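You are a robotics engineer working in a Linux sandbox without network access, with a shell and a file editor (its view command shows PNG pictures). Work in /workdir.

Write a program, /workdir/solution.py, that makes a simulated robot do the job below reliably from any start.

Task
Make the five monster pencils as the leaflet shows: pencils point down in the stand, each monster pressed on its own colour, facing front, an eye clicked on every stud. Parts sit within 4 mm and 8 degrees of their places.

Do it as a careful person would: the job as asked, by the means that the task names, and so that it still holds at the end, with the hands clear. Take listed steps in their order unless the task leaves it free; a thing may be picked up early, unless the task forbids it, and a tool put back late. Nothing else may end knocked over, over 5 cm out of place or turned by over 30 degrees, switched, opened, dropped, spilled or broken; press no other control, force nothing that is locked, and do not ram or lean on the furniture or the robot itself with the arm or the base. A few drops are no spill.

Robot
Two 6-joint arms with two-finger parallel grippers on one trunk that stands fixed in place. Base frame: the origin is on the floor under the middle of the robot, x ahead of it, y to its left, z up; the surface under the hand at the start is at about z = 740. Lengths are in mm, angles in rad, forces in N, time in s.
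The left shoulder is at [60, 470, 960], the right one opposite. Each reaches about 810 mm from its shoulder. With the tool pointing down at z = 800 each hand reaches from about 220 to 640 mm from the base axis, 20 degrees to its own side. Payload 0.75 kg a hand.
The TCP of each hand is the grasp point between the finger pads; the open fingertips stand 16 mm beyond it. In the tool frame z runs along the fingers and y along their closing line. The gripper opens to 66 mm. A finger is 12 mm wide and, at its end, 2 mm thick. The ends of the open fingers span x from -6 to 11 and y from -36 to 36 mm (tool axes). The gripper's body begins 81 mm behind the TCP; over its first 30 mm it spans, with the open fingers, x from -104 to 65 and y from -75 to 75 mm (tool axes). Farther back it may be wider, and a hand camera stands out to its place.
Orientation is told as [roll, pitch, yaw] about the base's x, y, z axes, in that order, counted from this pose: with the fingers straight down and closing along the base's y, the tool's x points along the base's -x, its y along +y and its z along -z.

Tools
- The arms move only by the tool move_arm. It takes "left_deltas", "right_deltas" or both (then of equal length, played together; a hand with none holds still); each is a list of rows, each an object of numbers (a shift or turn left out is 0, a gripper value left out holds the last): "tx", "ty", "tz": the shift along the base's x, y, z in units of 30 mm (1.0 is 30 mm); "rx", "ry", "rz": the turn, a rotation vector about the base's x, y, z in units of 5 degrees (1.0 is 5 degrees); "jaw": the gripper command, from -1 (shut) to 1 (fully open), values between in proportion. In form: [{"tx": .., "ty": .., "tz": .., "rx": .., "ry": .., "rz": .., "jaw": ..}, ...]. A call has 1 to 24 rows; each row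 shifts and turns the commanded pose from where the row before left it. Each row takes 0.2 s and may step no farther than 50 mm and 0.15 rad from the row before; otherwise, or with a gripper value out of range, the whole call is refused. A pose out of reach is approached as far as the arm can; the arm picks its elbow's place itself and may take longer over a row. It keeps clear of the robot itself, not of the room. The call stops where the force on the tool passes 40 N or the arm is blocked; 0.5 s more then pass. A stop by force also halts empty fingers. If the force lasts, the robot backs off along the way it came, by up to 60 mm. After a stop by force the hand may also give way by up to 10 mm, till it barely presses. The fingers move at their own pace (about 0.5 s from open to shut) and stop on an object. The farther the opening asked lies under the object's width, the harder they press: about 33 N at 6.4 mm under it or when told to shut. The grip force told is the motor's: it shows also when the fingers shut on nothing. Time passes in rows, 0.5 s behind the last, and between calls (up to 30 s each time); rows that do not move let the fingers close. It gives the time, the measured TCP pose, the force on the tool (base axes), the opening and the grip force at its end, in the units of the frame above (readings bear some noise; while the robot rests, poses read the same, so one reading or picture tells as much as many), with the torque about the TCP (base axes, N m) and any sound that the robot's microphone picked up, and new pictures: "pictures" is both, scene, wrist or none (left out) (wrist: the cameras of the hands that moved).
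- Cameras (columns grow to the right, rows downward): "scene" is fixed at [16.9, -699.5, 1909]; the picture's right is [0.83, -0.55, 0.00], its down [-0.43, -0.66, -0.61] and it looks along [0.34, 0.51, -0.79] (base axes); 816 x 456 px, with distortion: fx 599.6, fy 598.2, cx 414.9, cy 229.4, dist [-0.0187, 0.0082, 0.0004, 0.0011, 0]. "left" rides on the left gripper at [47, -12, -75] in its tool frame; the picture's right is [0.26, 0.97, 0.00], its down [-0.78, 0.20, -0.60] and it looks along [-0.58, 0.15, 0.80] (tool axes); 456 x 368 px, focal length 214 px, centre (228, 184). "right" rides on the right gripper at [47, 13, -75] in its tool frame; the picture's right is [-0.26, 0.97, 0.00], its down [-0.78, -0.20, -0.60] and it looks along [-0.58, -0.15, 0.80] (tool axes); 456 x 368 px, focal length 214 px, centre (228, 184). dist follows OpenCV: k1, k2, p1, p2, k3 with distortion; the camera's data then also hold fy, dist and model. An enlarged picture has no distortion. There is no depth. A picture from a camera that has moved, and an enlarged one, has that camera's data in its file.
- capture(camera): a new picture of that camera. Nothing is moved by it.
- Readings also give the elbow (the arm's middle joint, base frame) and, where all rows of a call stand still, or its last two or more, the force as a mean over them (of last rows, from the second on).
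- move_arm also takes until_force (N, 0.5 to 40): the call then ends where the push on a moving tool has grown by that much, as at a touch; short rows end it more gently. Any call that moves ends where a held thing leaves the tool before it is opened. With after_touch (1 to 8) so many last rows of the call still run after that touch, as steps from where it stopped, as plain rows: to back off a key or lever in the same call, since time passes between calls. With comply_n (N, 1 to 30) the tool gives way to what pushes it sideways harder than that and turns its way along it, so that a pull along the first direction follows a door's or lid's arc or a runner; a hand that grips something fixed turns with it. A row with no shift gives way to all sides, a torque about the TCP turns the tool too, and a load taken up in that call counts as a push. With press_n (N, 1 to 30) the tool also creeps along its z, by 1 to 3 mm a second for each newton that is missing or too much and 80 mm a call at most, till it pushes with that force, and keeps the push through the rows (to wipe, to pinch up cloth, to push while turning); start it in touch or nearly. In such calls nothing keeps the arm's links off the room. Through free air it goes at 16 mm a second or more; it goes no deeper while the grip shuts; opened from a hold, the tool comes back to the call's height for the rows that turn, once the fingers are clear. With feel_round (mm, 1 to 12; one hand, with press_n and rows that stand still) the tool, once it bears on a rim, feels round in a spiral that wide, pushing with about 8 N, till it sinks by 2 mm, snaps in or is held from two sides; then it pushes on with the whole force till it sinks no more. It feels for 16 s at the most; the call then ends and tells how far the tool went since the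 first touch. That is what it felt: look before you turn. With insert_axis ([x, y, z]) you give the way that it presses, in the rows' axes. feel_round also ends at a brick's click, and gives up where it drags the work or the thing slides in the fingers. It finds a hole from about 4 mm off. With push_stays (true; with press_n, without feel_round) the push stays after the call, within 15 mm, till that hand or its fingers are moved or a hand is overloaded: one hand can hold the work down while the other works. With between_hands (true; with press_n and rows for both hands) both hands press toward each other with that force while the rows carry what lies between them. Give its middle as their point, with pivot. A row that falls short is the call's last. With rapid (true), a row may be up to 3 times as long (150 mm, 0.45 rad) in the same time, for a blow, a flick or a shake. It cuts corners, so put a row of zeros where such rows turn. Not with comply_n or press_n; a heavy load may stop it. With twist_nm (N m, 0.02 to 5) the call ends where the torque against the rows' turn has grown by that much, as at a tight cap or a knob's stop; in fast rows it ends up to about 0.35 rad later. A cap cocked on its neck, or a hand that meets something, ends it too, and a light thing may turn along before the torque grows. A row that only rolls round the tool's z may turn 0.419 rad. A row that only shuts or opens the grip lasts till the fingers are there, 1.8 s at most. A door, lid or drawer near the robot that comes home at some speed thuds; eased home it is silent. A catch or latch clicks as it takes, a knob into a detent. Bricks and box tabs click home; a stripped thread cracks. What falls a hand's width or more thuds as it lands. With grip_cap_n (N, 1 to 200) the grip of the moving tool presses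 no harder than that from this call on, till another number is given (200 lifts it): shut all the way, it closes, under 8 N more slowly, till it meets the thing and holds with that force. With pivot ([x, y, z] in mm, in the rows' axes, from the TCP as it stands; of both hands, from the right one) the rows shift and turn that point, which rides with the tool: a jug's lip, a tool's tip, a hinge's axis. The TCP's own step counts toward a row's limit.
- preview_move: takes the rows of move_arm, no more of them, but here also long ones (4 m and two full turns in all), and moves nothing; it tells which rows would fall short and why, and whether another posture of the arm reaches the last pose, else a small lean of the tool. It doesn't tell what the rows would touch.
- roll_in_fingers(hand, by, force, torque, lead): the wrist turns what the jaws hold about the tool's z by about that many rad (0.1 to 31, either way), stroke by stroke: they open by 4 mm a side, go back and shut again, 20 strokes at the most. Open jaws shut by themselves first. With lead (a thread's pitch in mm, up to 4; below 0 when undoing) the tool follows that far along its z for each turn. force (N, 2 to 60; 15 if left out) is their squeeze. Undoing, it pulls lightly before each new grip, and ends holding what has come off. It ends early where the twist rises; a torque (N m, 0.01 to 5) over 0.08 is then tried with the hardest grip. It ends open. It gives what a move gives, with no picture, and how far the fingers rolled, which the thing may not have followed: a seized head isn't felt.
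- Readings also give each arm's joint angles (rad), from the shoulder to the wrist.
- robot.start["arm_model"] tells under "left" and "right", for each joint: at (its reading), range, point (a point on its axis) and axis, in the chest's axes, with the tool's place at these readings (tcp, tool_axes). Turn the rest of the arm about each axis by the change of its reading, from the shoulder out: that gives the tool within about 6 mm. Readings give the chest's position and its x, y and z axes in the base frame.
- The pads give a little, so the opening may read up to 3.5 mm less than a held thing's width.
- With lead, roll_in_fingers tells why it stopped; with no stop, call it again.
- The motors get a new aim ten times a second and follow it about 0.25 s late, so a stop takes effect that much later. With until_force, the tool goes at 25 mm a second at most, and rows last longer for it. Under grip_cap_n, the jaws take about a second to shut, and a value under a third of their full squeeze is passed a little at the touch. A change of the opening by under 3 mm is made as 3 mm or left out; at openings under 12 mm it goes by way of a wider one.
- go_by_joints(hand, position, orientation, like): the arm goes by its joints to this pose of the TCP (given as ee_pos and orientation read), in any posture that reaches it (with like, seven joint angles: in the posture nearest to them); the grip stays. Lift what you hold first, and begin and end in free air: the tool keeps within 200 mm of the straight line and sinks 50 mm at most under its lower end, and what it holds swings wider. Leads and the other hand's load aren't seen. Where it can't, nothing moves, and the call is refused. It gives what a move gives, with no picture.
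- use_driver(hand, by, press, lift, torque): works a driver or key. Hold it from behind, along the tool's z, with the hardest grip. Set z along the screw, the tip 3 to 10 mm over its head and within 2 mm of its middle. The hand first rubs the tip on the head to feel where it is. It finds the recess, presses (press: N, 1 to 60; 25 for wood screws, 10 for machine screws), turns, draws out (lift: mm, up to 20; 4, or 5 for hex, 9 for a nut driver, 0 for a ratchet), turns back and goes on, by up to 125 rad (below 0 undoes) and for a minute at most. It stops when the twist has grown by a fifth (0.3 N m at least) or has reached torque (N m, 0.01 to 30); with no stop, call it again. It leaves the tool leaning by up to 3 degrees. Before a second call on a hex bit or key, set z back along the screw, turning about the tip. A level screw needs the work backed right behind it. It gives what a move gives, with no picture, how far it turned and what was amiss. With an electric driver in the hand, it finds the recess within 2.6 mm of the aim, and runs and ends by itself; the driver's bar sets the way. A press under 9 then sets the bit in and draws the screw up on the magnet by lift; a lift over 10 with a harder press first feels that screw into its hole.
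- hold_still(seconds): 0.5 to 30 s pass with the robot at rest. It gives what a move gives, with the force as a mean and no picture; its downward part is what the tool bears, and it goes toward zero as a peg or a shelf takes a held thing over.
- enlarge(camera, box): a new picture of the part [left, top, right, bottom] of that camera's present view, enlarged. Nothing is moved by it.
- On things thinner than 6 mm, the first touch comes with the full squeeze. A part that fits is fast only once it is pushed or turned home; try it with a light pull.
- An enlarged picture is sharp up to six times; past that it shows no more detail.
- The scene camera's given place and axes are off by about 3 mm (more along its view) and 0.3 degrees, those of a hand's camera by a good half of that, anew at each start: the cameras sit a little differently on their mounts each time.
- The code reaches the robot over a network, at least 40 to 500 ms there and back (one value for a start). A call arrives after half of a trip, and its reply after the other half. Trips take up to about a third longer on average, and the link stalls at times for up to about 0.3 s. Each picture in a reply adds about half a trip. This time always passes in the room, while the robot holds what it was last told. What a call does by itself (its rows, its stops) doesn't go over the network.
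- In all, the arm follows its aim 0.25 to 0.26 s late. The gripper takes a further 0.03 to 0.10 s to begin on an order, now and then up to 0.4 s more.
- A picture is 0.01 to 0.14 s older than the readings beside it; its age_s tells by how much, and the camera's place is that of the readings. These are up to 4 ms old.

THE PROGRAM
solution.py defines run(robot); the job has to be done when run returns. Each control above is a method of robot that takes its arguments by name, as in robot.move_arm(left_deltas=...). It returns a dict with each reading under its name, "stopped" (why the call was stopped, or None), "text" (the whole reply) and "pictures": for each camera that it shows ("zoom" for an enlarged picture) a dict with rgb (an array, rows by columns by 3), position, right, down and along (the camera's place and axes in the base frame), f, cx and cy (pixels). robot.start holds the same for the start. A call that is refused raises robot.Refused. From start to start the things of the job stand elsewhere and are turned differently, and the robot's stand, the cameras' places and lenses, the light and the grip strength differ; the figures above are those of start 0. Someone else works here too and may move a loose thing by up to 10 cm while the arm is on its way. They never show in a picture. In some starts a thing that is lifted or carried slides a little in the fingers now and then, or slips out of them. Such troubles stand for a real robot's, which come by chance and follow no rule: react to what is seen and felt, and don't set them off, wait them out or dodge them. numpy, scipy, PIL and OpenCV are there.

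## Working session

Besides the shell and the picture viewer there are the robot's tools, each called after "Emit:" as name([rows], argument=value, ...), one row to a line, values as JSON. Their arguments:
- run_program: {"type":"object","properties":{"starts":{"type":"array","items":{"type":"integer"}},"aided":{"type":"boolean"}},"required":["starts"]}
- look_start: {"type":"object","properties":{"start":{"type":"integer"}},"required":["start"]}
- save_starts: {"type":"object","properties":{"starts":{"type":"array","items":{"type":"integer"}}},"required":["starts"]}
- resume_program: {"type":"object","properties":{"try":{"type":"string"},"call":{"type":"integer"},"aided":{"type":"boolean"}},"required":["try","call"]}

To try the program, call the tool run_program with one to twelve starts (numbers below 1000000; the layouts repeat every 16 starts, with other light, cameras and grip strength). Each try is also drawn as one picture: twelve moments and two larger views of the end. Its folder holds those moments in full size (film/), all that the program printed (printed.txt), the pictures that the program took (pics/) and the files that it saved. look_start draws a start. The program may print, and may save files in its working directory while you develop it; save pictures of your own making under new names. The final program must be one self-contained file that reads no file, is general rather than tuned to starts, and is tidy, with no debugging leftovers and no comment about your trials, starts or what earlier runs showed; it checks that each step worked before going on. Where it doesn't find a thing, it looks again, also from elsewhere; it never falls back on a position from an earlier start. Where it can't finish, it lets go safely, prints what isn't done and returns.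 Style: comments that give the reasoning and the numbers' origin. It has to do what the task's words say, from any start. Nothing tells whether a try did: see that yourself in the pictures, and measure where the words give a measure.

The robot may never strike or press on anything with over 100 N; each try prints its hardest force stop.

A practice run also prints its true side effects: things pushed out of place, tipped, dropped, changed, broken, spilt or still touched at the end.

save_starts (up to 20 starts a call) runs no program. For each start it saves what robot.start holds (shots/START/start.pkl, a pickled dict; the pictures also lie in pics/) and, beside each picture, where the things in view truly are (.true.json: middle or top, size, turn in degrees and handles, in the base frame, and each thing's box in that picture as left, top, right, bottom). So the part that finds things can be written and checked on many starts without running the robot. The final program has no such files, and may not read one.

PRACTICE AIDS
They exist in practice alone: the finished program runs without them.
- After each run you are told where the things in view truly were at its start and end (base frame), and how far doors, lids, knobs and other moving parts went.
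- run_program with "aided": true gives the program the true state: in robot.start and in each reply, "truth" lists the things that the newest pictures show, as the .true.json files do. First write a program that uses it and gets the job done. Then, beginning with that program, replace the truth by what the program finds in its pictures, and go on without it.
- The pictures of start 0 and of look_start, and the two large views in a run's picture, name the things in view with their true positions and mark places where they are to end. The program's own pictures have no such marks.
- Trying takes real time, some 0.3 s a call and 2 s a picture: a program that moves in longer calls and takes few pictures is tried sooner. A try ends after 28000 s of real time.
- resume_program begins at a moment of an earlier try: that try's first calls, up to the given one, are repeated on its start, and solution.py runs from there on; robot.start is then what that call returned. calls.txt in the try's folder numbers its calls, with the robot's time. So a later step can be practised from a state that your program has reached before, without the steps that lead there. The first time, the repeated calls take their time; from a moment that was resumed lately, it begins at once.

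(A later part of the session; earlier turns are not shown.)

```bash
cd /workdir && wc -l src/*.py && cat src/j_look.py src/k_job.py src/l_run.py
```

```text
   107 src/a_geo.py
   506 src/b_arm.py
   107 src/c_cal.py
   168 src/d_see.py
   105 src/e_find.py
   166 src/f_close.py
    80 src/g_world.py
   152 src/h_plan.py
   128 src/i_survey.py
   219 src/j_look.py
   382 src/k_job.py
    84 src/l_run.py
    33 src/s_dev.py
    10 src/t_1.py
    33 src/t_2.py
    17 src/t_3.py
     9 src/t_4.py
    46 src/t_5.py
    18 src/t_6.py
    24 src/t_7.py
    14 src/t_8.py
    17 src/t_cal.py
    13 src/t_close.py
  2438 total
# ---------------------------------------------------------------- looking closely

def toward(azimuth, weight=1.):
    """A wish that the line of sight heads this way; 40 degrees off costs `weight`."""
    return lambda sight: weight * (wrap(heading(sight) - azimuth) / 0.7) ** 2


def athwart(line):
    """A wish that it heads across this line: 50 degrees or more from it, and 32 at least."""
    def wish(sight):
        apart = np.abs(np.sin(heading(sight) - heading(line)))
        return np.where(apart > 0.53, 2 * ramp(apart, 0.77, 0.53) ** 2, np.inf)
    return wish


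def anyhow(sight):
    return 0.


def face(rig, target, rises, wish, parts, heights=()):
    """Bring a free hand's camera to face the target, which lies in these parts. Gives the arm.

    The picture also shows the points at `heights` over the target. The hand stays higher than a
    monster on the mat, in case someone has moved one.
    """
    choices, low = [], solid([600, 0, rig.world.level], (600, 1500, 40))
    for arm in rig.arms:
        other = rig.other(arm)
        if not arm.held:
            busy = other.solids(None if other.held else PARKED)
            hidden_by, keep_off = rig.world.solids(parts) + busy, rig.world.solids() + busy + [low]
            choices.append((arm, *vantage(arm, target + np.outer((0, *heights), UP), rises, wish, hidden_by, keep_off)))
    arm, q, cost = min(choices, key=lambda choice: choice[2])
    log('  face', arm.name, target, cost)  #dev
    if q is None:
        raise Unseen('no hand can get a look at %s' % target.round())
    other = rig.other(arm)
    if not other.held:
        other.park()
    arm.travel(q, hold=2, jaw=OPEN)
    return arm


def inspect_pencil(view, pencil, across):
    """Bring a pencil's line up to date, in the plane that it spans with `across`."""
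    across = unit(across - pencil.axes[:, 2] * (across @ pencil.axes[:, 2]))
    sheet = Mosaic([view], pencil.place, (115, 45), 1, (pencil.axes[:, 2], across))
    middle, way, score = find_line(sheet, pencil.colour, np.arange(-24, 25, 2.))
    along = (middle - pencil.place) @ way
    log('   pencil line', pencil.axes.T @ (middle - pencil.place), np.degrees(way @ across), score)  #dev
    if score < 0.12:
        raise Missing('the %s is not where it was' % pencil)
    pencil.move(middle - along * way, rotation(np.cross(pencil.axes[:, 2], way)) @ pencil.axes)


def from_above(sight):
    return 3 + 3 * sight[:, 2]


def inspect_monster(rig, monster):
    """Find a standing monster's pose from two sides: its place by its studs, its turn by its mouth.

    On its pencil it leans by some degrees, which the shaft shows; the mouth would seem turned by that.
    """
    colour, own = monster.colour, [monster, *monster.eyes.values(), rig.world.pencils[monster.colour]]
    height = rig.world.pencil_top(colour)[2] if monster.placed else monster.place[2]
    monster.move(np.r_[monster.place[:2], height], turn(2, heading(monster.axes[:, 0])))
    top = monster.place + FLANGE * UP
    above = face(rig, top, (-70, -62, -54), from_above, own).zoom(top, 50)
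    first, angle = sight_crown(above, monster, top, 20, np.radians(np.arange(-90, 90, 4)))
    if first.score < 0.25:
        log('   above', first.score)  #dev
        raise (Trouble if monster.placed else Missing)('the %s is not where it was' % monster)
    top = first.at_height(top[2])
    if not monster.placed or abs(angle) < 0.6:
        monster.move(top - FLANGE * UP, turn(2, angle) @ monster.axes)
    observer = face(rig, monster.place, (-36, -28, -20), toward(heading(monster.axes[:, 0])), own, (26, -38))
    front = observer.zoom(monster.place - 5 * UP, 56)
    second, _ = sight_crown(front, monster, top, 9)
    top, miss = meeting([first, second])
    top, axes = second.nearest(top), np.eye(3)      # the two hands may disagree by some mm
    if monster.placed:
        shaft = sight_shaft(front, colour, top - 68 * UP, 10)
        if shaft.score < 0.2:
            raise Trouble('the %s is not on its pencil' % monster)
        axes = rotation(np.cross(UP, unit(top - shaft.point)))
    place = top - FLANGE * axes[:, 2]
    angle, plain = face_turn(front, colour, place, axes, np.radians(np.arange(-180, 180, 2)))
    log('   monster', place, np.degrees(angle), 'pair', np.degrees(heading(monster.axes[:, 0])), 'scores', first.score, second.score, plain, 'miss', miss, 'lean', np.degrees(axes[:2, 2]), true(rig, 'monster', place))  #dev
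    if min(first.score, second.score) < 0.22 or miss > 4 or plain < 0.12 or abs(place[2] - monster.place[2]) > 9:
        raise Trouble('the %s is not as it should be' % monster)
    monster.move(place, turn(2, angle))
    monster.known = True
    return above


def inspect_eye(rig, eye):
    """Find an upright eye's pose by its ball and its pupil, from above."""
    above = face(rig, eye.place, (-75, -67, -59), from_above, [eye]).zoom(eye.place, 36)
    pupil = sight_pupil(above, eye.place + eye.axes @ PUPIL, 12)
    ball = sight_ball(above, pupil.at_height(eye.place[2] + PUPIL[2]) - PUPIL[2] * UP, 13)
    place = ball.at_height(eye.place[2])
    back = place - pupil.at_height(eye.place[2] + PUPIL[2])
    log('   eye', place, np.degrees(heading(back)), 'scores', ball.score, pupil.score, norm(back[:2]), true(rig, 'eye', place))  #dev
    if ball.score < 0.18 or pupil.score < 0.25:
        rig.world.blanks.append(eye.place)
        raise Missing('the eye is not where it was')
    eye.move(place, turn(2, heading(back)))
    eye.known, eye.doubt = True, 0.


def sight_twice(arm, p, R, guess, sight, reach):
    """Find a point with an arm's own camera: from beside a pose, then from about there, where it stays.

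    The arms' errors, up to 7 mm between them, hardly change over so short a way. So what is
    measured like this at taking and again at placing fits together within a millimetre.
    """
    def look(sideways, expected):
        shifts = np.transpose(combinations(np.arange(-54, 37, 6), sideways, (0, -8, -16, -28, -44, -62)))
        q, seen = arm.joints(p + shifts @ R.T, R), (expected - p) @ R - shifts
        steep = -unit(seen - arm.mount[0]) @ R[2]
        cost = (arm.strain(q) + np.abs(shifts) @ [1 / 40, -1 / 30, 1 / 25] + 3 * ramp(steep, 0.5, 0.2) ** 2
                + 24 * ramp(arm.outlook(seen), 24, -16) ** 2 + 9 * ramp(arm.clearance(q, arm.obstacles()), 14, 2) ** 2)
        best = np.argmin(cost + arm.rig.whim(len(q)))
        log('   look', shifts[best], arm.outlook(seen)[best], steep[best], arm.clearance(q[best], arm.obstacles()), cost[best])  #dev
        arm.travel(q[best], hold=2)
        return sight(arm.zoom(expected, reach + 24), expected, reach), shifts[best, 1]

    first, side = look((60, -60, 50, -50, 40, -40), guess)
    if first.score < 0.3:
        first = max(first, look(np.copysign([60, 50, 40], -side), guess)[0], key=lambda sighting: sighting.score)
    second, _ = look((0,), first.point if first.score > 0.22 else guess)
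    point, miss = meeting([first, second])
    log('   twice', point, 'd', point - guess, 'miss', miss, 'scores', first.score, second.score)  #dev
    if miss > 1 or abs(point[2] - guess[2]) > 8 or min(first.score, second.score) < 0.22:
        raise Trouble('the thing at %s is not as expected' % guess.round())
    return point


def sight_hole(arm, pencil):
    """Measure a held pencil and its hole with the other hand's camera. Gives the hole.

    A picture tells exactly how far left or right of the hole the pencil is, wherever its camera
    truly stands. So a second one, from another side if that can be had, settles the rest.
    """
    rig, hole = arm.rig, arm.rig.world.hole(pencil.colour)
    across, sight = pencil.axes[:, 0], None     # the pads keep the pencil in the plane between them
    for _ in range(2):
        try:
            observer = face(rig, hole + 55 * UP, (-35, -25), athwart(across), [pencil], (-55, 40, 80))
        except Unseen:
            if sight is None:
                raise
            break
        view = rig.kept(observer.view(observer.picture()))  #dev
        #final view = observer.view(observer.picture())
        inspect_pencil(view, pencil, across)
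        arm.hold(pencil)
        top = Mosaic([view], hole, 22, 0.5)
        seen, score = top.best(top.blur(1 - top.ring(top.grey, 0, 5.4) / (top.ring(top.grey, 7.2, 10) + 1), 0.7) * (norm(top.at, axis=2) < 12))
        log('   hole', seen - hole, score)  #dev
        if score < 0.2:
            raise Missing('the hole for the %s is not where it was' % pencil)
        normal = np.cross(UP, seen - view.place)
        hole = seen if sight is None else hole + across * ((seen - hole) @ normal) / (across @ normal)
        across = sight = unit(np.cross(normal, UP))
        if arm.clearance(arm.q, observer.solids())[0] < 0: log('   OVERLAP')  #dev
    log('   pencil in grip', arm.grip.at, np.degrees(arm.grip.axes[1, 2]), hole - rig.world.hole(pencil.colour))  #dev
    return hole


def sight_socket(arm, pencil):
    """Measure a held monster against the pencil just under it, with the other hand's camera.

    The soft body may sit 3 off between the pads, and the socket forgives 1. Each level view
    tells how far left or right of the pencil it is; the grip is corrected by that.
    """
    rig, monster, wish = arm.rig, arm.held, anyhow
    lines, misses = [[0.25, 0, 0], [0, 0.25, 0], UP], [0., 0., 0.]      # what no view tells stays as it was
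    neck = pencil.place + (PENCIL_LENGTH / 2 - 7) * pencil.axes[:, 2]
    for _ in range(2):
        try:
            view = face(rig, neck + 15 * UP, (-4, 4, 12), wish, [monster, pencil], (20, -20)).zoom(neck + 22 * UP, 36)
        except Unseen:
            break
        socket, foot = monster.place + SOCKET * monster.axes[:, 2], sight_foot(view, monster)
        shaft = sight_shaft(view, pencil.colour, neck + foot.point - socket, 5)
        across, wish = unit(np.cross(socket - view.place, UP)), athwart(socket - view.place)
        log('   socket', across * 10, (foot.point - socket - shaft.point + neck) @ across, 'frames', shaft.point - neck, 'scores', foot.score, shaft.score)  #dev
        pickle.dump((monster.colour, socket, monster.place, monster.axes, neck, tuple(foot), tuple(shaft), view.__dict__), open('peeks.pkl', 'ab'))  #dev
        if foot.score > 0.6 and shaft.score > 0.3:
            lines.append(across)
            misses.append((foot.point - socket - shaft.point + neck) @ across)
    miss = np.linalg.lstsq(lines, misses, rcond=None)[0]
    log('   socket is off by', miss, 'tool', arm.pose()[1].T @ miss)  #dev
    monster.move(monster.place + miss, monster.axes)
    arm.hold(monster)
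    rig.other(arm).park()


class Imprint(Patch):
    """The fine grain of a part between the fingers, in the tool's axes: it shows whether the part slides."""

    def __init__(self, arm, at, kind):
        half = 14 if kind == 'eye' else 24
        super().__init__(View(arm.enlarged(at, half + 6), *arm.mount, arm.balance), at, half, half / 80)
        shade = np.log(self.grey + 20)
        grain = self.blur(shade, 0.8 * self.step) - self.blur(shade, 2.5 * self.step)
        self.grain = grain / (np.sqrt(self.blur(grain ** 2, 6 * self.step)) + 0.005)       # alike in sun and shade
        with open('imprints.pkl', 'ab') as f: pickle.dump((arm.rig.calls, kind, self.rgb.astype(np.uint8)), f)  #dev

    def since(self, earlier):
        """How far the part has moved across the line of sight; how alike it looks there, and where it was."""
        match = cv2.matchTemplate(self.grain, earlier.grain[40:-40, 40:-40], cv2.TM_CCOEFF_NORMED)
        _, alike, _, corner = cv2.minMaxLoc(match)
        log('   imprint', (np.array(corner) - 40) * self.step, alike, match[36:45, 36:45].max())  #dev
        return (np.array(corner) - 40) * self.step @ self.directions, alike, match[36:45, 36:45].max()


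# ---------------------------------------------------------------- taking and putting down

WIDTHS = {'pencil': (3, 10), 'monster': (24, 52), 'eye': (13, 23)}      # the opening on each, least and most


def check_hold(arm):
    least, most = WIDTHS[arm.held.kind]
    if not least < arm.gap < most:
        raise Missing('the %s is not in the %s hand' % (arm.lose(), arm.name))


def has_slid(arm):
    """Whether the held part sits otherwise than when it was gripped.

    Should this keep happening, the light is the likelier cause; then the touch has to tell.
    """
    check_hold(arm)
    _, alike, unmoved = Imprint(arm, arm.imprint.centre, arm.held.kind).since(arm.imprint)
    return unmoved < max(0.8 * alike, 0.18) and arm.rig.failures < 4


def grasp(arm, part, grip):
    """Come at a part from above, measure it with this hand's camera and grip it."""
    p, R = grip.pose(part.place, part.axes)
    out, part.known = way_out(R), False
    arm.rig.other(arm).park()
    if arm.gap < OPEN - 4:
        arm.fingers(OPEN)
    if part.kind == 'pencil':
        arm.travel(arm.joints(p + LIFT * UP, R), hold=2)
        inspect_pencil(arm.rig.kept(arm.view(arm.picture())), part, part.axes[:, 1])  #dev
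        #final inspect_pencil(arm.view(arm.picture()), part, part.axes[:, 1])
    elif part.kind == 'monster':
        top = sight_twice(arm, p + LIFT * out, R, part.place + FLANGE * UP,
                          lambda view, guess, reach: sight_crown(view, part, guess, reach)[0], 12)
        part.move(top - FLANGE * UP, part.axes)
    else:
        part.move(sight_twice(arm, p + 36 * out, R, part.place, sight_ball, 12), part.axes)
    p, R = grip.pose(part.place, part.axes)
    arm.slide(p + 28 * out, R, jaw=grips_for(part.kind)[2], hold=1)
    arm.settle(grip.at, part.place + 25 * out, R, (1.5, 1.5, 5, 0.04, 0.04, 0.04), 2)
    arm.slide(p + 6 * out, R, step=6, hold=1)
    arm.settle(grip.at, part.place, R, (0.6, 0.6, 1, 0.025, 0.025, 0.025), 6)
    before = part.kind != 'pencil' and Imprint(arm, arm.local(part.place), part.kind)
    was = arm.local(part.place)  #dev
    arm.fingers(0)
    shift, alike = np.zeros(3), 1.
    if before:      # the pads push it a little, or the hand
        arm.imprint = Imprint(arm, before.centre, part.kind)
        shift, alike, _ = arm.imprint.since(before)
        log('   readings say', arm.local(part.place) - was, 'picture', shift)  #dev
        if part.kind == 'eye':
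            part.move(arm.where(before.centre + shift), part.axes)
    log('   gripped', part, arm.gap, was - grip.at, arm.local(part.place) - grip.at, gap_to_truth(arm.rig, part))  #dev
    arm.hold(part)
    arm.origin, arm.rig.heard = (part.place, part.axes), ''
< truncated lines 301-408 >
...ce, R, 6, 8, 3, 1.5))
    part.move(place, axes)


def fetch(rig, part, placing):
    """Get a part into a hand that can place it, by way of the mat if need be. Gives the arm."""
    for _ in range(3):
        if part.kind != 'pencil' and not part.known:
            (inspect_eye if part.kind == 'eye' else inspect_monster)(rig, part)
        arm, grip, stop = choose(rig, part, placing)
        take(arm, part, grip)
        if stop is None:
            return arm
        put_down(arm, *stop)
    raise Trouble('no hand can bring the %s to its place' % part)


def fetch_turned(rig, part, place, turned, extra, solids, rise):
    """Fetch a part that may go to its place with any of the `turned` axes, each at an extra cost.

    Gives the arm, and the axes that suit the grip it got.
    """
    placing = np.min([efforts(rig, part.kind, place, axes, solids, rise) + e for axes, e in zip(turned, extra)], 0)
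    arm = fetch(rig, part, placing)
    costs = [effort(arm, arm.grip.only(None), place, axes, solids, grips_for(part.kind)[2], rise)[0] for axes in turned]
    return arm, turned[np.argmin(costs + extra)]


# ---------------------------------------------------------------- the leaflet's steps

def stand_pencil(rig, pencil):
    world, turns = rig.world, np.radians(np.arange(-40, 21, 10))
    rise = PENCIL_LENGTH / 2 - HOLE_DEPTH       # of a standing pencil's middle over its hole
    home = world.hole(pencil.colour) + rise * UP
    arm, axes = fetch_turned(rig, pencil, home, turn(2, turns), np.abs(turns), world.solids([pencil]), 78)
    arm.travel(arm.joints(*arm.grip.pose(home + 78 * UP, axes)), hold=1)
    for _ in range(2):
        check_hold(arm)
        hole = sight_hole(arm, pencil)
        rig.other(arm).park()
        point, R = arm.grip.at - PENCIL_LENGTH / 2 * arm.grip.axes[:, 2], axes @ arm.grip.axes.T
        friction = touch_down(arm, point, hole, R, 3, HOLE_DEPTH - 9, 7, 1)
        log('   depth', arm.where(point) - hole)  #dev
        if arm.where(point)[2] < hole[2] - 25:      # from there it slides home by itself
            break
        withdraw(arm, point, friction, hole, 24)
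    else:
        raise Trouble('the %s does not go into its hole' % pencil)
    check_hold(arm)
    pencil.placed = True
    let_go(arm, friction)
    pencil.move(home, np.eye(3))


def leaning(hole, point):
    """The lean of a pencil whose line passes a point. It rocks about a spot 25 down its hole, by up to 5 degrees."""
    swing = np.cross(UP, unit(point - hole + 25 * UP))
    return rotation(swing * 0.087 / max(norm(swing), 0.087))


def note_top(world, pencil, top):
    axes = leaning(world.hole(pencil.colour), top)
    pencil.move(top - PENCIL_LENGTH / 2 * axes[:, 2], axes)


def check_pencil(rig, pencil):
    """Its end has to show over its hole."""
    top = rig.world.pencil_top(pencil.colour)
    seen = sight_top(face(rig, top, (-60, -50, -40), from_above, [pencil]).zoom(top, 36), pencil.colour, top, 20)
    log('   top', seen.point - top, seen.score, true(rig, 'pencil', pencil.place))  #dev
    if seen.score < 0.22:
        raise Missing('the %s is not seen in its hole' % pencil)
    note_top(rig.world, pencil, seen.at_height(top[2]))
    pencil.checked = True


def press_monster(rig, monster):
    """Press a monster on. Where no arm reaches so, it goes on a little turned and is set right afterward."""
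    world, pencil, turns = rig.world, rig.world.pencils[monster.colour], np.radians(np.arange(-20, 21, 10))
    upright, top = world.pencil_top(pencil.colour), pencil.place + PENCIL_LENGTH / 2 * pencil.axes[:, 2]
    arm, axes = fetch_turned(rig, monster, upright, world.front() @ turn(2, turns), turns ** 2 + 0.8 * (turns != 0),
                             world.solids([monster, pencil]), 66)
    p, R = arm.grip.pose(top + (34 - SOCKET) * UP, axes)
    log('   yaw', np.degrees(heading(axes[:, 0])))  #dev
    try:
        for attempt, aside in enumerate(round_about(R, 1.6)):
            top = sight_twice(arm, p, R, top, lambda view, guess, reach: sight_top(view, pencil.colour, guess, reach), 18)
            note_top(world, pencil, top)
            log('   hover', top - upright, aside, gap_to_truth(rig, monster), true(rig, 'pencil', pencil.place))  #dev
            if has_slid(arm):
                raise Trouble('the %s has slid in the fingers' % monster)
            if not attempt:
                arm.slide(*arm.grip.pose(top + (14 - SOCKET) * UP, axes), step=8, hold=1)
                arm.settle(arm.grip.at, top + (9 - SOCKET) * UP, R, (1.5, 1.5, 2, 0.025, 0.025, 0.04), 3)
                sight_socket(arm, pencil)
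            socket = arm.grip.at + SOCKET * arm.grip.axes[:, 2]
            friction = touch_down(arm, socket, top + aside, R, 3, 9, 5, 0.5)
            if arm.where(socket)[2] < top[2] - 5:
                # A leaning pencil would be wedged in its hole, so the push brings it half way upright.
                press(arm, socket, np.r_[(top + upright)[:2] / 2, top[2]] + aside, R, friction, 1.2, 38)
            if not rig.clicked() and arm.where(socket)[2] < top[2] + SOCKET + 1 and not has_slid(arm):    # home, even if the snap went unheard
                rig.heard += 'snap'
            if not rig.clicked():
                withdraw(arm, socket, friction, top, 12)
            if rig.clicked():
                break
        else:
            raise Trouble('the %s does not click onto its pencil' % monster)
    finally:
        monster.placed = pencil.checked = rig.clicked()
    let_go(arm, friction)


def turn_front(rig, monster):
    """See that a monster sits on its pencil with all its eyes so far, and turn it till it faces front."""
    world, (grips, liking, _) = rig.world, grips_for('monster')
    for attempt in range(4):
        above = inspect_monster(rig, monster)
        for stud, eye in list(monster.eyes.items()):
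            ball = sight_ball(above, eye.place, 7)
            pupil = sight_pupil(above, ball.point + monster.axes @ PUPIL, 6); b = ball.at_height(eye.place[2]) - pupil.at_height(eye.place[2] + PUPIL[2]); log('   has eye', ball.score, pupil.score, np.degrees(heading(b)), norm(b[:2]), true(rig, 'eye', eye.place))  #dev
            if ball.score < 0.2:
                world.eyes.remove(monster.eyes.pop(stud))
                raise Trouble('the %s has lost an eye' % monster)
        askew = abs(wrap(heading(monster.axes[:, 0]) - heading(world.front()[:, 0])))
        if askew < np.radians(3.5 + attempt):       # the leaflet allows 8, and the look is good to 2
            monster.checked = True
            return
        solids = world.solids([monster, world.pencils[monster.colour]])
        # the shut fingers, too, have to pass the eyes
        shut = [effort(arm, grips, monster.place, monster.axes, solids, 34, 0) for arm in rig.arms]
        costs = 2 * liking + shut + sum(efforts(rig, 'monster', monster.place, a, solids) for a in (monster.axes, world.front()))
        arm, grip = cheapest(rig, monster, costs)
        grasp(arm, monster, grip)
        place, R = monster.place, world.front() @ arm.grip.axes.T
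        arm.slide(place - R @ arm.grip.at, R, step=6, hold=1)
        log('    turn', monster.place - place, np.degrees(turn_between(world.front(), monster.axes)), arm.force)  #dev
        arm.settle(arm.grip.at, place, R, (1.5, 1.5, 2, 0.03, 0.03, 0.012), 4)
        let_go(arm)
    raise Trouble('the %s does not stay facing front' % monster)


def seating(rig, monster, stud, beside):
    """The cost of each arm and grip for an eye on a stud, with eyes on the studs `beside` it.

    There the fingers open by 6 only, not by the 9 to spare that they are reckoned with.
    """
    solids = rig.world.solids([monster, *monster.eyes.values()])
    solids += [solid(monster.stud(k) + EYE_HEIGHT * UP, radius=EYE_RADIUS - 3) for k in beside]
    return efforts(rig, 'eye', monster.stud(stud) + EYE_HEIGHT * UP, monster.axes, solids, 32)


def press_eye(rig, monster):
    """Click an eye on a bare stud, with its pupil to the front.

    Two eyes are only 4 apart, too little for a finger: the stud that is easier to get at beside
    an eye is left for last. The eye that suits it best is taken.
    """
    world, bare = rig.world, monster.bare_studs()
    loose = {eye: taking(rig, eye) for eye in world.eyes if not eye.placed}
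    if not loose:
        raise Missing('no loose eye is to be seen')
    if len(bare) == 2:
        fetching = np.minimum(np.min(list(loose.values()), 0), 4 + grips_for('eye')[1])
        bare.sort(key=lambda first: np.min(fetching + seating(rig, monster, 1 - first, [first])))
    stud, placing = bare[0], seating(rig, monster, bare[0], list(monster.eyes))
    while True:
        eye = min(loose, key=lambda eye: min(np.min(loose[eye] + placing), 4 + loose[eye].min()) + 8 * eye.doubt)
        if eye.known:
            break
        inspect_eye(rig, eye)
        loose[eye] = taking(rig, eye)
    arm = fetch(rig, eye, placing)

    def sight(view, guess, reach):
        from_crown = monster.stud(stud) - monster.place - FLANGE * UP
        crown, angle = sight_crown(view, monster, guess - from_crown, reach)
        return sight_stud(view, monster.colour, crown.point + turn(2, angle) @ from_crown, 4)

    foot = arm.grip.at - EYE_HEIGHT * arm.grip.axes[:, 2]
    try:
        for aside in round_about(monster.axes @ arm.grip.axes.T, 1.8):
            p, R = arm.grip.pose(monster.stud(stud) + (EYE_HEIGHT + 32) * UP, monster.axes)
            flange = sight_twice(arm, p, R, monster.stud(stud), sight, 16)
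            monster.move(monster.place + flange - monster.stud(stud), monster.axes)
            log('   hover', stud, aside, gap_to_truth(rig, eye), gap_to_truth(rig, monster))  #dev
            if has_slid(arm):
                raise Trouble('the eye has slid in the fingers')
            R = leaning(world.hole(monster.colour), monster.place) @ R      # it clicks only if square to its stud
            friction = touch_down(arm, foot, flange + aside, R, 7, 0, 4, 0.4)
            if arm.where(foot)[2] < flange[2] + 3:      # an eye that bears higher stands on the pin, which is 5 high
                log('   at', gap_to_truth(rig, eye), gap_to_truth(rig, monster))  #dev
                press(arm, foot, flange + aside, R, friction, 0.7, 5)
                if not rig.clicked() and brings_along(arm, foot, friction, monster):
                    press(arm, foot, flange + aside, R, friction, 0.7, 5)
                    rig.heard += 'snap'
            if not rig.clicked():
                withdraw(arm, foot, friction, flange, 14)
            if rig.clicked():
                break
        else:
            raise Trouble('the eye does not click onto the %s' % monster)
    finally:
        eye.placed = monster.checked = rig.clicked()
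        if eye.placed:
            monster.eyes[stud], monster.finished = eye, False
    let_go(arm, friction)
    ball = sight_ball(arm.zoom(eye.place, 40), eye.place, 12)
    log('   left', ball.point - eye.place, ball.score, gap_to_truth(rig, eye), true(rig, 'monster', monster.place), true(rig, 'eye', eye.place))  #dev
    monster.move(monster.place + (ball.point - monster.stud(stud)) * [1, 1, 0], monster.axes)
    monster.checked = ball.score > 0.2 and 'pop' not in rig.heard


def check_finished(rig, monster):
    """Pressing the eyes on may have turned it."""
    turn_front(rig, monster)
    monster.finished = True


# ---------------------------------------------------------------- the whole job

def undone(world):
    """What is left to do, in the leaflet's order: the step, its part and words for it."""
    pencils, monsters = world.pencils.values(), world.monsters.values()
    return ([(check_pencil, p, 'may not stand in its hole') if p.placed else (stand_pencil, p, 'is not in the stand')
             for p in pencils if not p.checked]
            + [(turn_front, m, 'may not face front') if m.placed else (press_monster, m, 'is not on its pencil')
               for m in monsters if not m.checked]
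            + [(press_eye, m, 'lacks an eye') for m in monsters for _ in m.bare_studs()]
            + [(check_finished, m, 'has not had its last check') for m in monsters if not m.finished])


def back_off(arm):
    """From wherever a step ended, get the hand up into free air, leaving what is already placed."""
    if arm.held and arm.held.placed:
        let_go(arm)
    elif arm.clearance(arm.q, arm.obstacles())[0] < 12:
        if not arm.held:
            arm.fingers(min(arm.gap + 6, OPEN))
        arm.draw(np.zeros(3), UP if arm.held else way_out(arm.pose()[1]), 45)


def empty(arm):
    """Put a pencil back where it lay, and anything else on the mat, well away from the stand."""
    world, part = arm.rig.world, arm.held
    if part:
        def cost(stop):
            place, axes = stop
            return (effort(arm, arm.grip.only(None), place + 3 * UP, axes, world.solids([part]), arm.gap + 12)[0]
                    + (place - world.holes[2]) @ world.front()[:, 0] / 50)

        put_down(arm, *(arm.origin if part.kind == 'pencil' else min(stops(world, part), key=cost)))


def recover(rig, missing):
    """After trouble: get clear and empty the hands. If a thing is missing or the trouble recurs, look all over."""
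    for action, arm in itertools.product((back_off, empty), rig.arms):
        action(arm)
    if rig.world.surveyed and (missing or rig.failures % 2 == 0):
        survey_again(rig)


def finish(rig):
    """Leave the hands empty and drawn back, as far as that can be done."""
    for arm in rig.arms:
        for action in back_off, empty, Arm.park:
            try:
                action(arm)
            except Trouble as trouble:
                print('While finishing:', trouble)


def work(rig):
    troubles = []
    while rig.failures < 9 and len(troubles) < 40 and undone(rig.world):
        try:
            if rig.failures:
                recover(rig, isinstance(troubles[-1], Missing))
            if not rig.world.surveyed:
                first_survey(rig)
            step, part, _ = undone(rig.world)[0]
            rig.tag = '%s %s' % (step.__name__[6:], part.colour); checkpoint(rig, '%d' % rig.calls); log('==', step.__name__, part, 'time', rig.time)  #dev
            step(rig, part)
            rig.failures = 0
        except Trouble as trouble:
            print('Trouble:', trouble)
            log('TROUBLE', trouble, rig.calls)  #dev
            rig.failures += 1
            troubles.append(trouble)
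            if rig.failures > 4 or len(troubles) > 8 or rig.time > 4400: break  #dev
        except Exception:  #dev
            import traceback; log(traceback.format_exc()); print('CRASH'); return  #dev
    finish(rig)
    for _, part, words in undone(rig.world):
        log('Not done: the %s %s.' % (part, words))  #dev
        #final print('Not done: the %s %s.' % (part, words))


def run(robot):
    work(restore(robot, BLOB) if robot.start['time'] > 1 else Rig(robot, World()))  #dev
    #final work(Rig(robot, World()))
```

```bash
cd /workdir && sed -n 60,200p src/k_job.py
```

```text
    if part.kind == 'eye' and (norm(shift) > 3.5 or alike < 0.2):
        let_go(arm)
        raise Trouble('the eye turned as the fingers closed')


def take(arm, part, grip):
    grasp(arm, part, grip)
    start, R = part.place, arm.pose()[1]
    if part.kind == 'monster':      # it jams on its peg unless it is drawn off upright
        arm.draw(arm.grip.at, UP, 26)
    arm.slide(start + LIFT * UP - R @ arm.grip.at, R, step=8, hold=1)
    check_hold(arm)
    log('   lifted', part.place - start, gap_to_truth(arm.rig, part))  #dev


def let_go(arm, friction=None):
    """Ease off, open, and draw the hand up; by the readings while the fingers are beside the part."""
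    at, part = arm.grip.at, arm.held
    if friction is not None:
        arm.relax(at, friction)
    log('   relaxed', part.place, np.degrees(heading(part.axes[:, 0])), arm.force, arm.gap, gap_to_truth(arm.rig, part))  #dev
    arm.lose()
    arm.fingers(min(arm.gap + (6 if part.kind == 'eye' else 18), OPEN))
    log('   opened', arm.where(at) - part.place, arm.gap, gap_to_truth(arm.rig, part))  #dev
    if part.kind == 'pencil' and part.placed:
        arm.retreat(-45 * arm.pose()[1][:, 2])
        return
    out = way_out(arm.pose()[1])
    arm.draw(at, out, 12)
    arm.retreat((28 if part.kind == 'eye' else 55) * out)


def touch_down(arm, point, target, R, free, depth, most, aside):
    """Lower a point of the tool through a target, to `depth` under it or till it bears with `most` N.

    Down to `free` over the target nothing can touch, so the lag there is friction alone; it goes
    lower only once it is within `aside` of the line, and slowly. Gives that friction.
    """
    drift = arm.drift(point)        # allowed for beforehand, so that the wrist can rest on the way down
    start = rotation(-drift * (free + 22)) @ R
    arm.slide(target + (free + 22) * UP - start @ point, start, step=8, hold=1)
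    lags, waited = [], 0
    for _ in range(40):
        off, before = arm.where(point) - target, arm.lag(point)
        wait = free < off[2] < free + 3 and norm(off[:2]) > aside and waited < 4
        waited += wait
        sink = 0.1 if wait else 2.5 if -10 < off[2] < free + 9 else 5
        arm.nudge(point, target, rotation(-drift * max(off[2] - sink, 0)) @ R, (aside, aside, 1, 0.025, 0.025, 0.03), sink)
        height, lag = arm.where(point)[2] - target[2], arm.lag(point)
        if free < height < off[2] - 1 or not lags and height < off[2] - 1:
            lags += [before, lag]
        log('    down', arm.where(point) - target, np.degrees(turn_between(R, arm.pose()[1])), 'lag', arm.lag(point), arm.force)  #dev
        usual = max(lags if lags and height < free + 6 else lags + [17])    # 17 is the most of any posture
        if arm.rig.clicked() or height < -depth or lag > usual + most:
            break
    return max(lags, default=0.)


def press(arm, point, target, R, friction, aside, depth):
    """Press on through a target till a snap is heard: with 26 N at most, and no deeper than `depth`."""
    for _ in range(24):
        if (arm.rig.clicked() or arm.lag(point) > friction + 26 or arm.force[2] > 32
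                or arm.where(point)[2] < target[2] - depth):
            break
        if arm.held.kind == 'eye' and arm.lag(point) > friction + 12 and has_slid(arm):     # it would roll over
            break
        arm.nudge(point, target, R, (aside, aside, 1, 0.015, 0.015, 0.015), 4)
        log('    press', arm.where(point) - target, np.degrees(turn_between(R, arm.pose()[1])), 'lag', arm.lag(point), arm.force)  #dev
    log('   CLICK' if arm.rig.clicked() else '   NO CLICK', arm.where(point) - target)  #dev


def round_about(R, far):
    """Where to aim, one try after the other: at the measured spot, and then `far` to four sides of it."""
    closing = far * unit(R[:, 1] * [1, 1, 0])
    return 0 * closing, np.cross(UP, closing), -np.cross(UP, closing), closing, -closing


def withdraw(arm, point, friction, target, over):
    """Take a part that has not gone in back to `over` the target. It may yet click as the push eases."""
    log('   BLOCKED')  #dev
    arm.relax(point, friction)
    arm.draw(point, UP, target[2] + over - arm.where(point)[2])
    check_hold(arm)


def brings_along(arm, point, friction, monster):
    """A snap may go unheard, so try a pressed eye with a light pull: if it is fast, the monster rises too."""
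    observer = face(arm.rig, monster.place, (-20, -10, 0), anyhow, [monster])
    arm.relax(point, friction)
    before = Imprint(observer, observer.local(monster.place), 'monster')
    arm.draw(point, UP, 5)
    shift, alike, _ = Imprint(observer, before.centre, 'monster').since(before)
    risen = observer.pose()[1][2] @ shift
    log('   pull', risen, alike)  #dev
    observer.park()
    return alike > 0.25 and risen > 3


def put_down(arm, place, axes):
    """Set the held part down on the mat and let go of it."""
    part, (p, R) = arm.held, arm.grip.pose(place, axes)
    arm.rig.other(arm).park()
    arm.travel(arm.joints(p + LIFT * UP, R), hold=1)
    check_hold(arm)
    let_go(arm, touch_down(arm, arm.grip.at, place, R, 6, 8, 3, 1.5))
    part.move(place, axes)


def fetch(rig, part, placing):
    """Get a part into a hand that can place it, by way of the mat if need be. Gives the arm."""
    for _ in range(3):
        if part.kind != 'pencil' and not part.known:
            (inspect_eye if part.kind == 'eye' else inspect_monster)(rig, part)
        arm, grip, stop = choose(rig, part, placing)
        take(arm, part, grip)
        if stop is None:
            return arm
        put_down(arm, *stop)
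    raise Trouble('no hand can bring the %s to its place' % part)


def fetch_turned(rig, part, place, turned, extra, solids, rise):
    """Fetch a part that may go to its place with any of the `turned` axes, each at an extra cost.

    Gives the arm, and the axes that suit the grip it got.
    """
    placing = np.min([efforts(rig, part.kind, place, axes, solids, rise) + e for axes, e in zip(turned, extra)], 0)
    arm = fetch(rig, part, placing)
    costs = [effort(arm, arm.grip.only(None), place, axes, solids, grips_for(part.kind)[2], rise)[0] for axes in turned]
    return arm, turned[np.argmin(costs + extra)]


# ---------------------------------------------------------------- the leaflet's steps

def stand_pencil(rig, pencil):
    world, turns = rig.world, np.radians(np.arange(-40, 21, 10))
    rise = PENCIL_LENGTH / 2 - HOLE_DEPTH       # of a standing pencil's middle over its hole
    home = world.hole(pencil.colour) + rise * UP
    arm, axes = fetch_turned(rig, pencil, home, turn(2, turns), np.abs(turns), world.solids([pencil]), 78)
    arm.travel(arm.joints(*arm.grip.pose(home + 78 * UP, axes)), hold=1)
    for _ in range(2):
```

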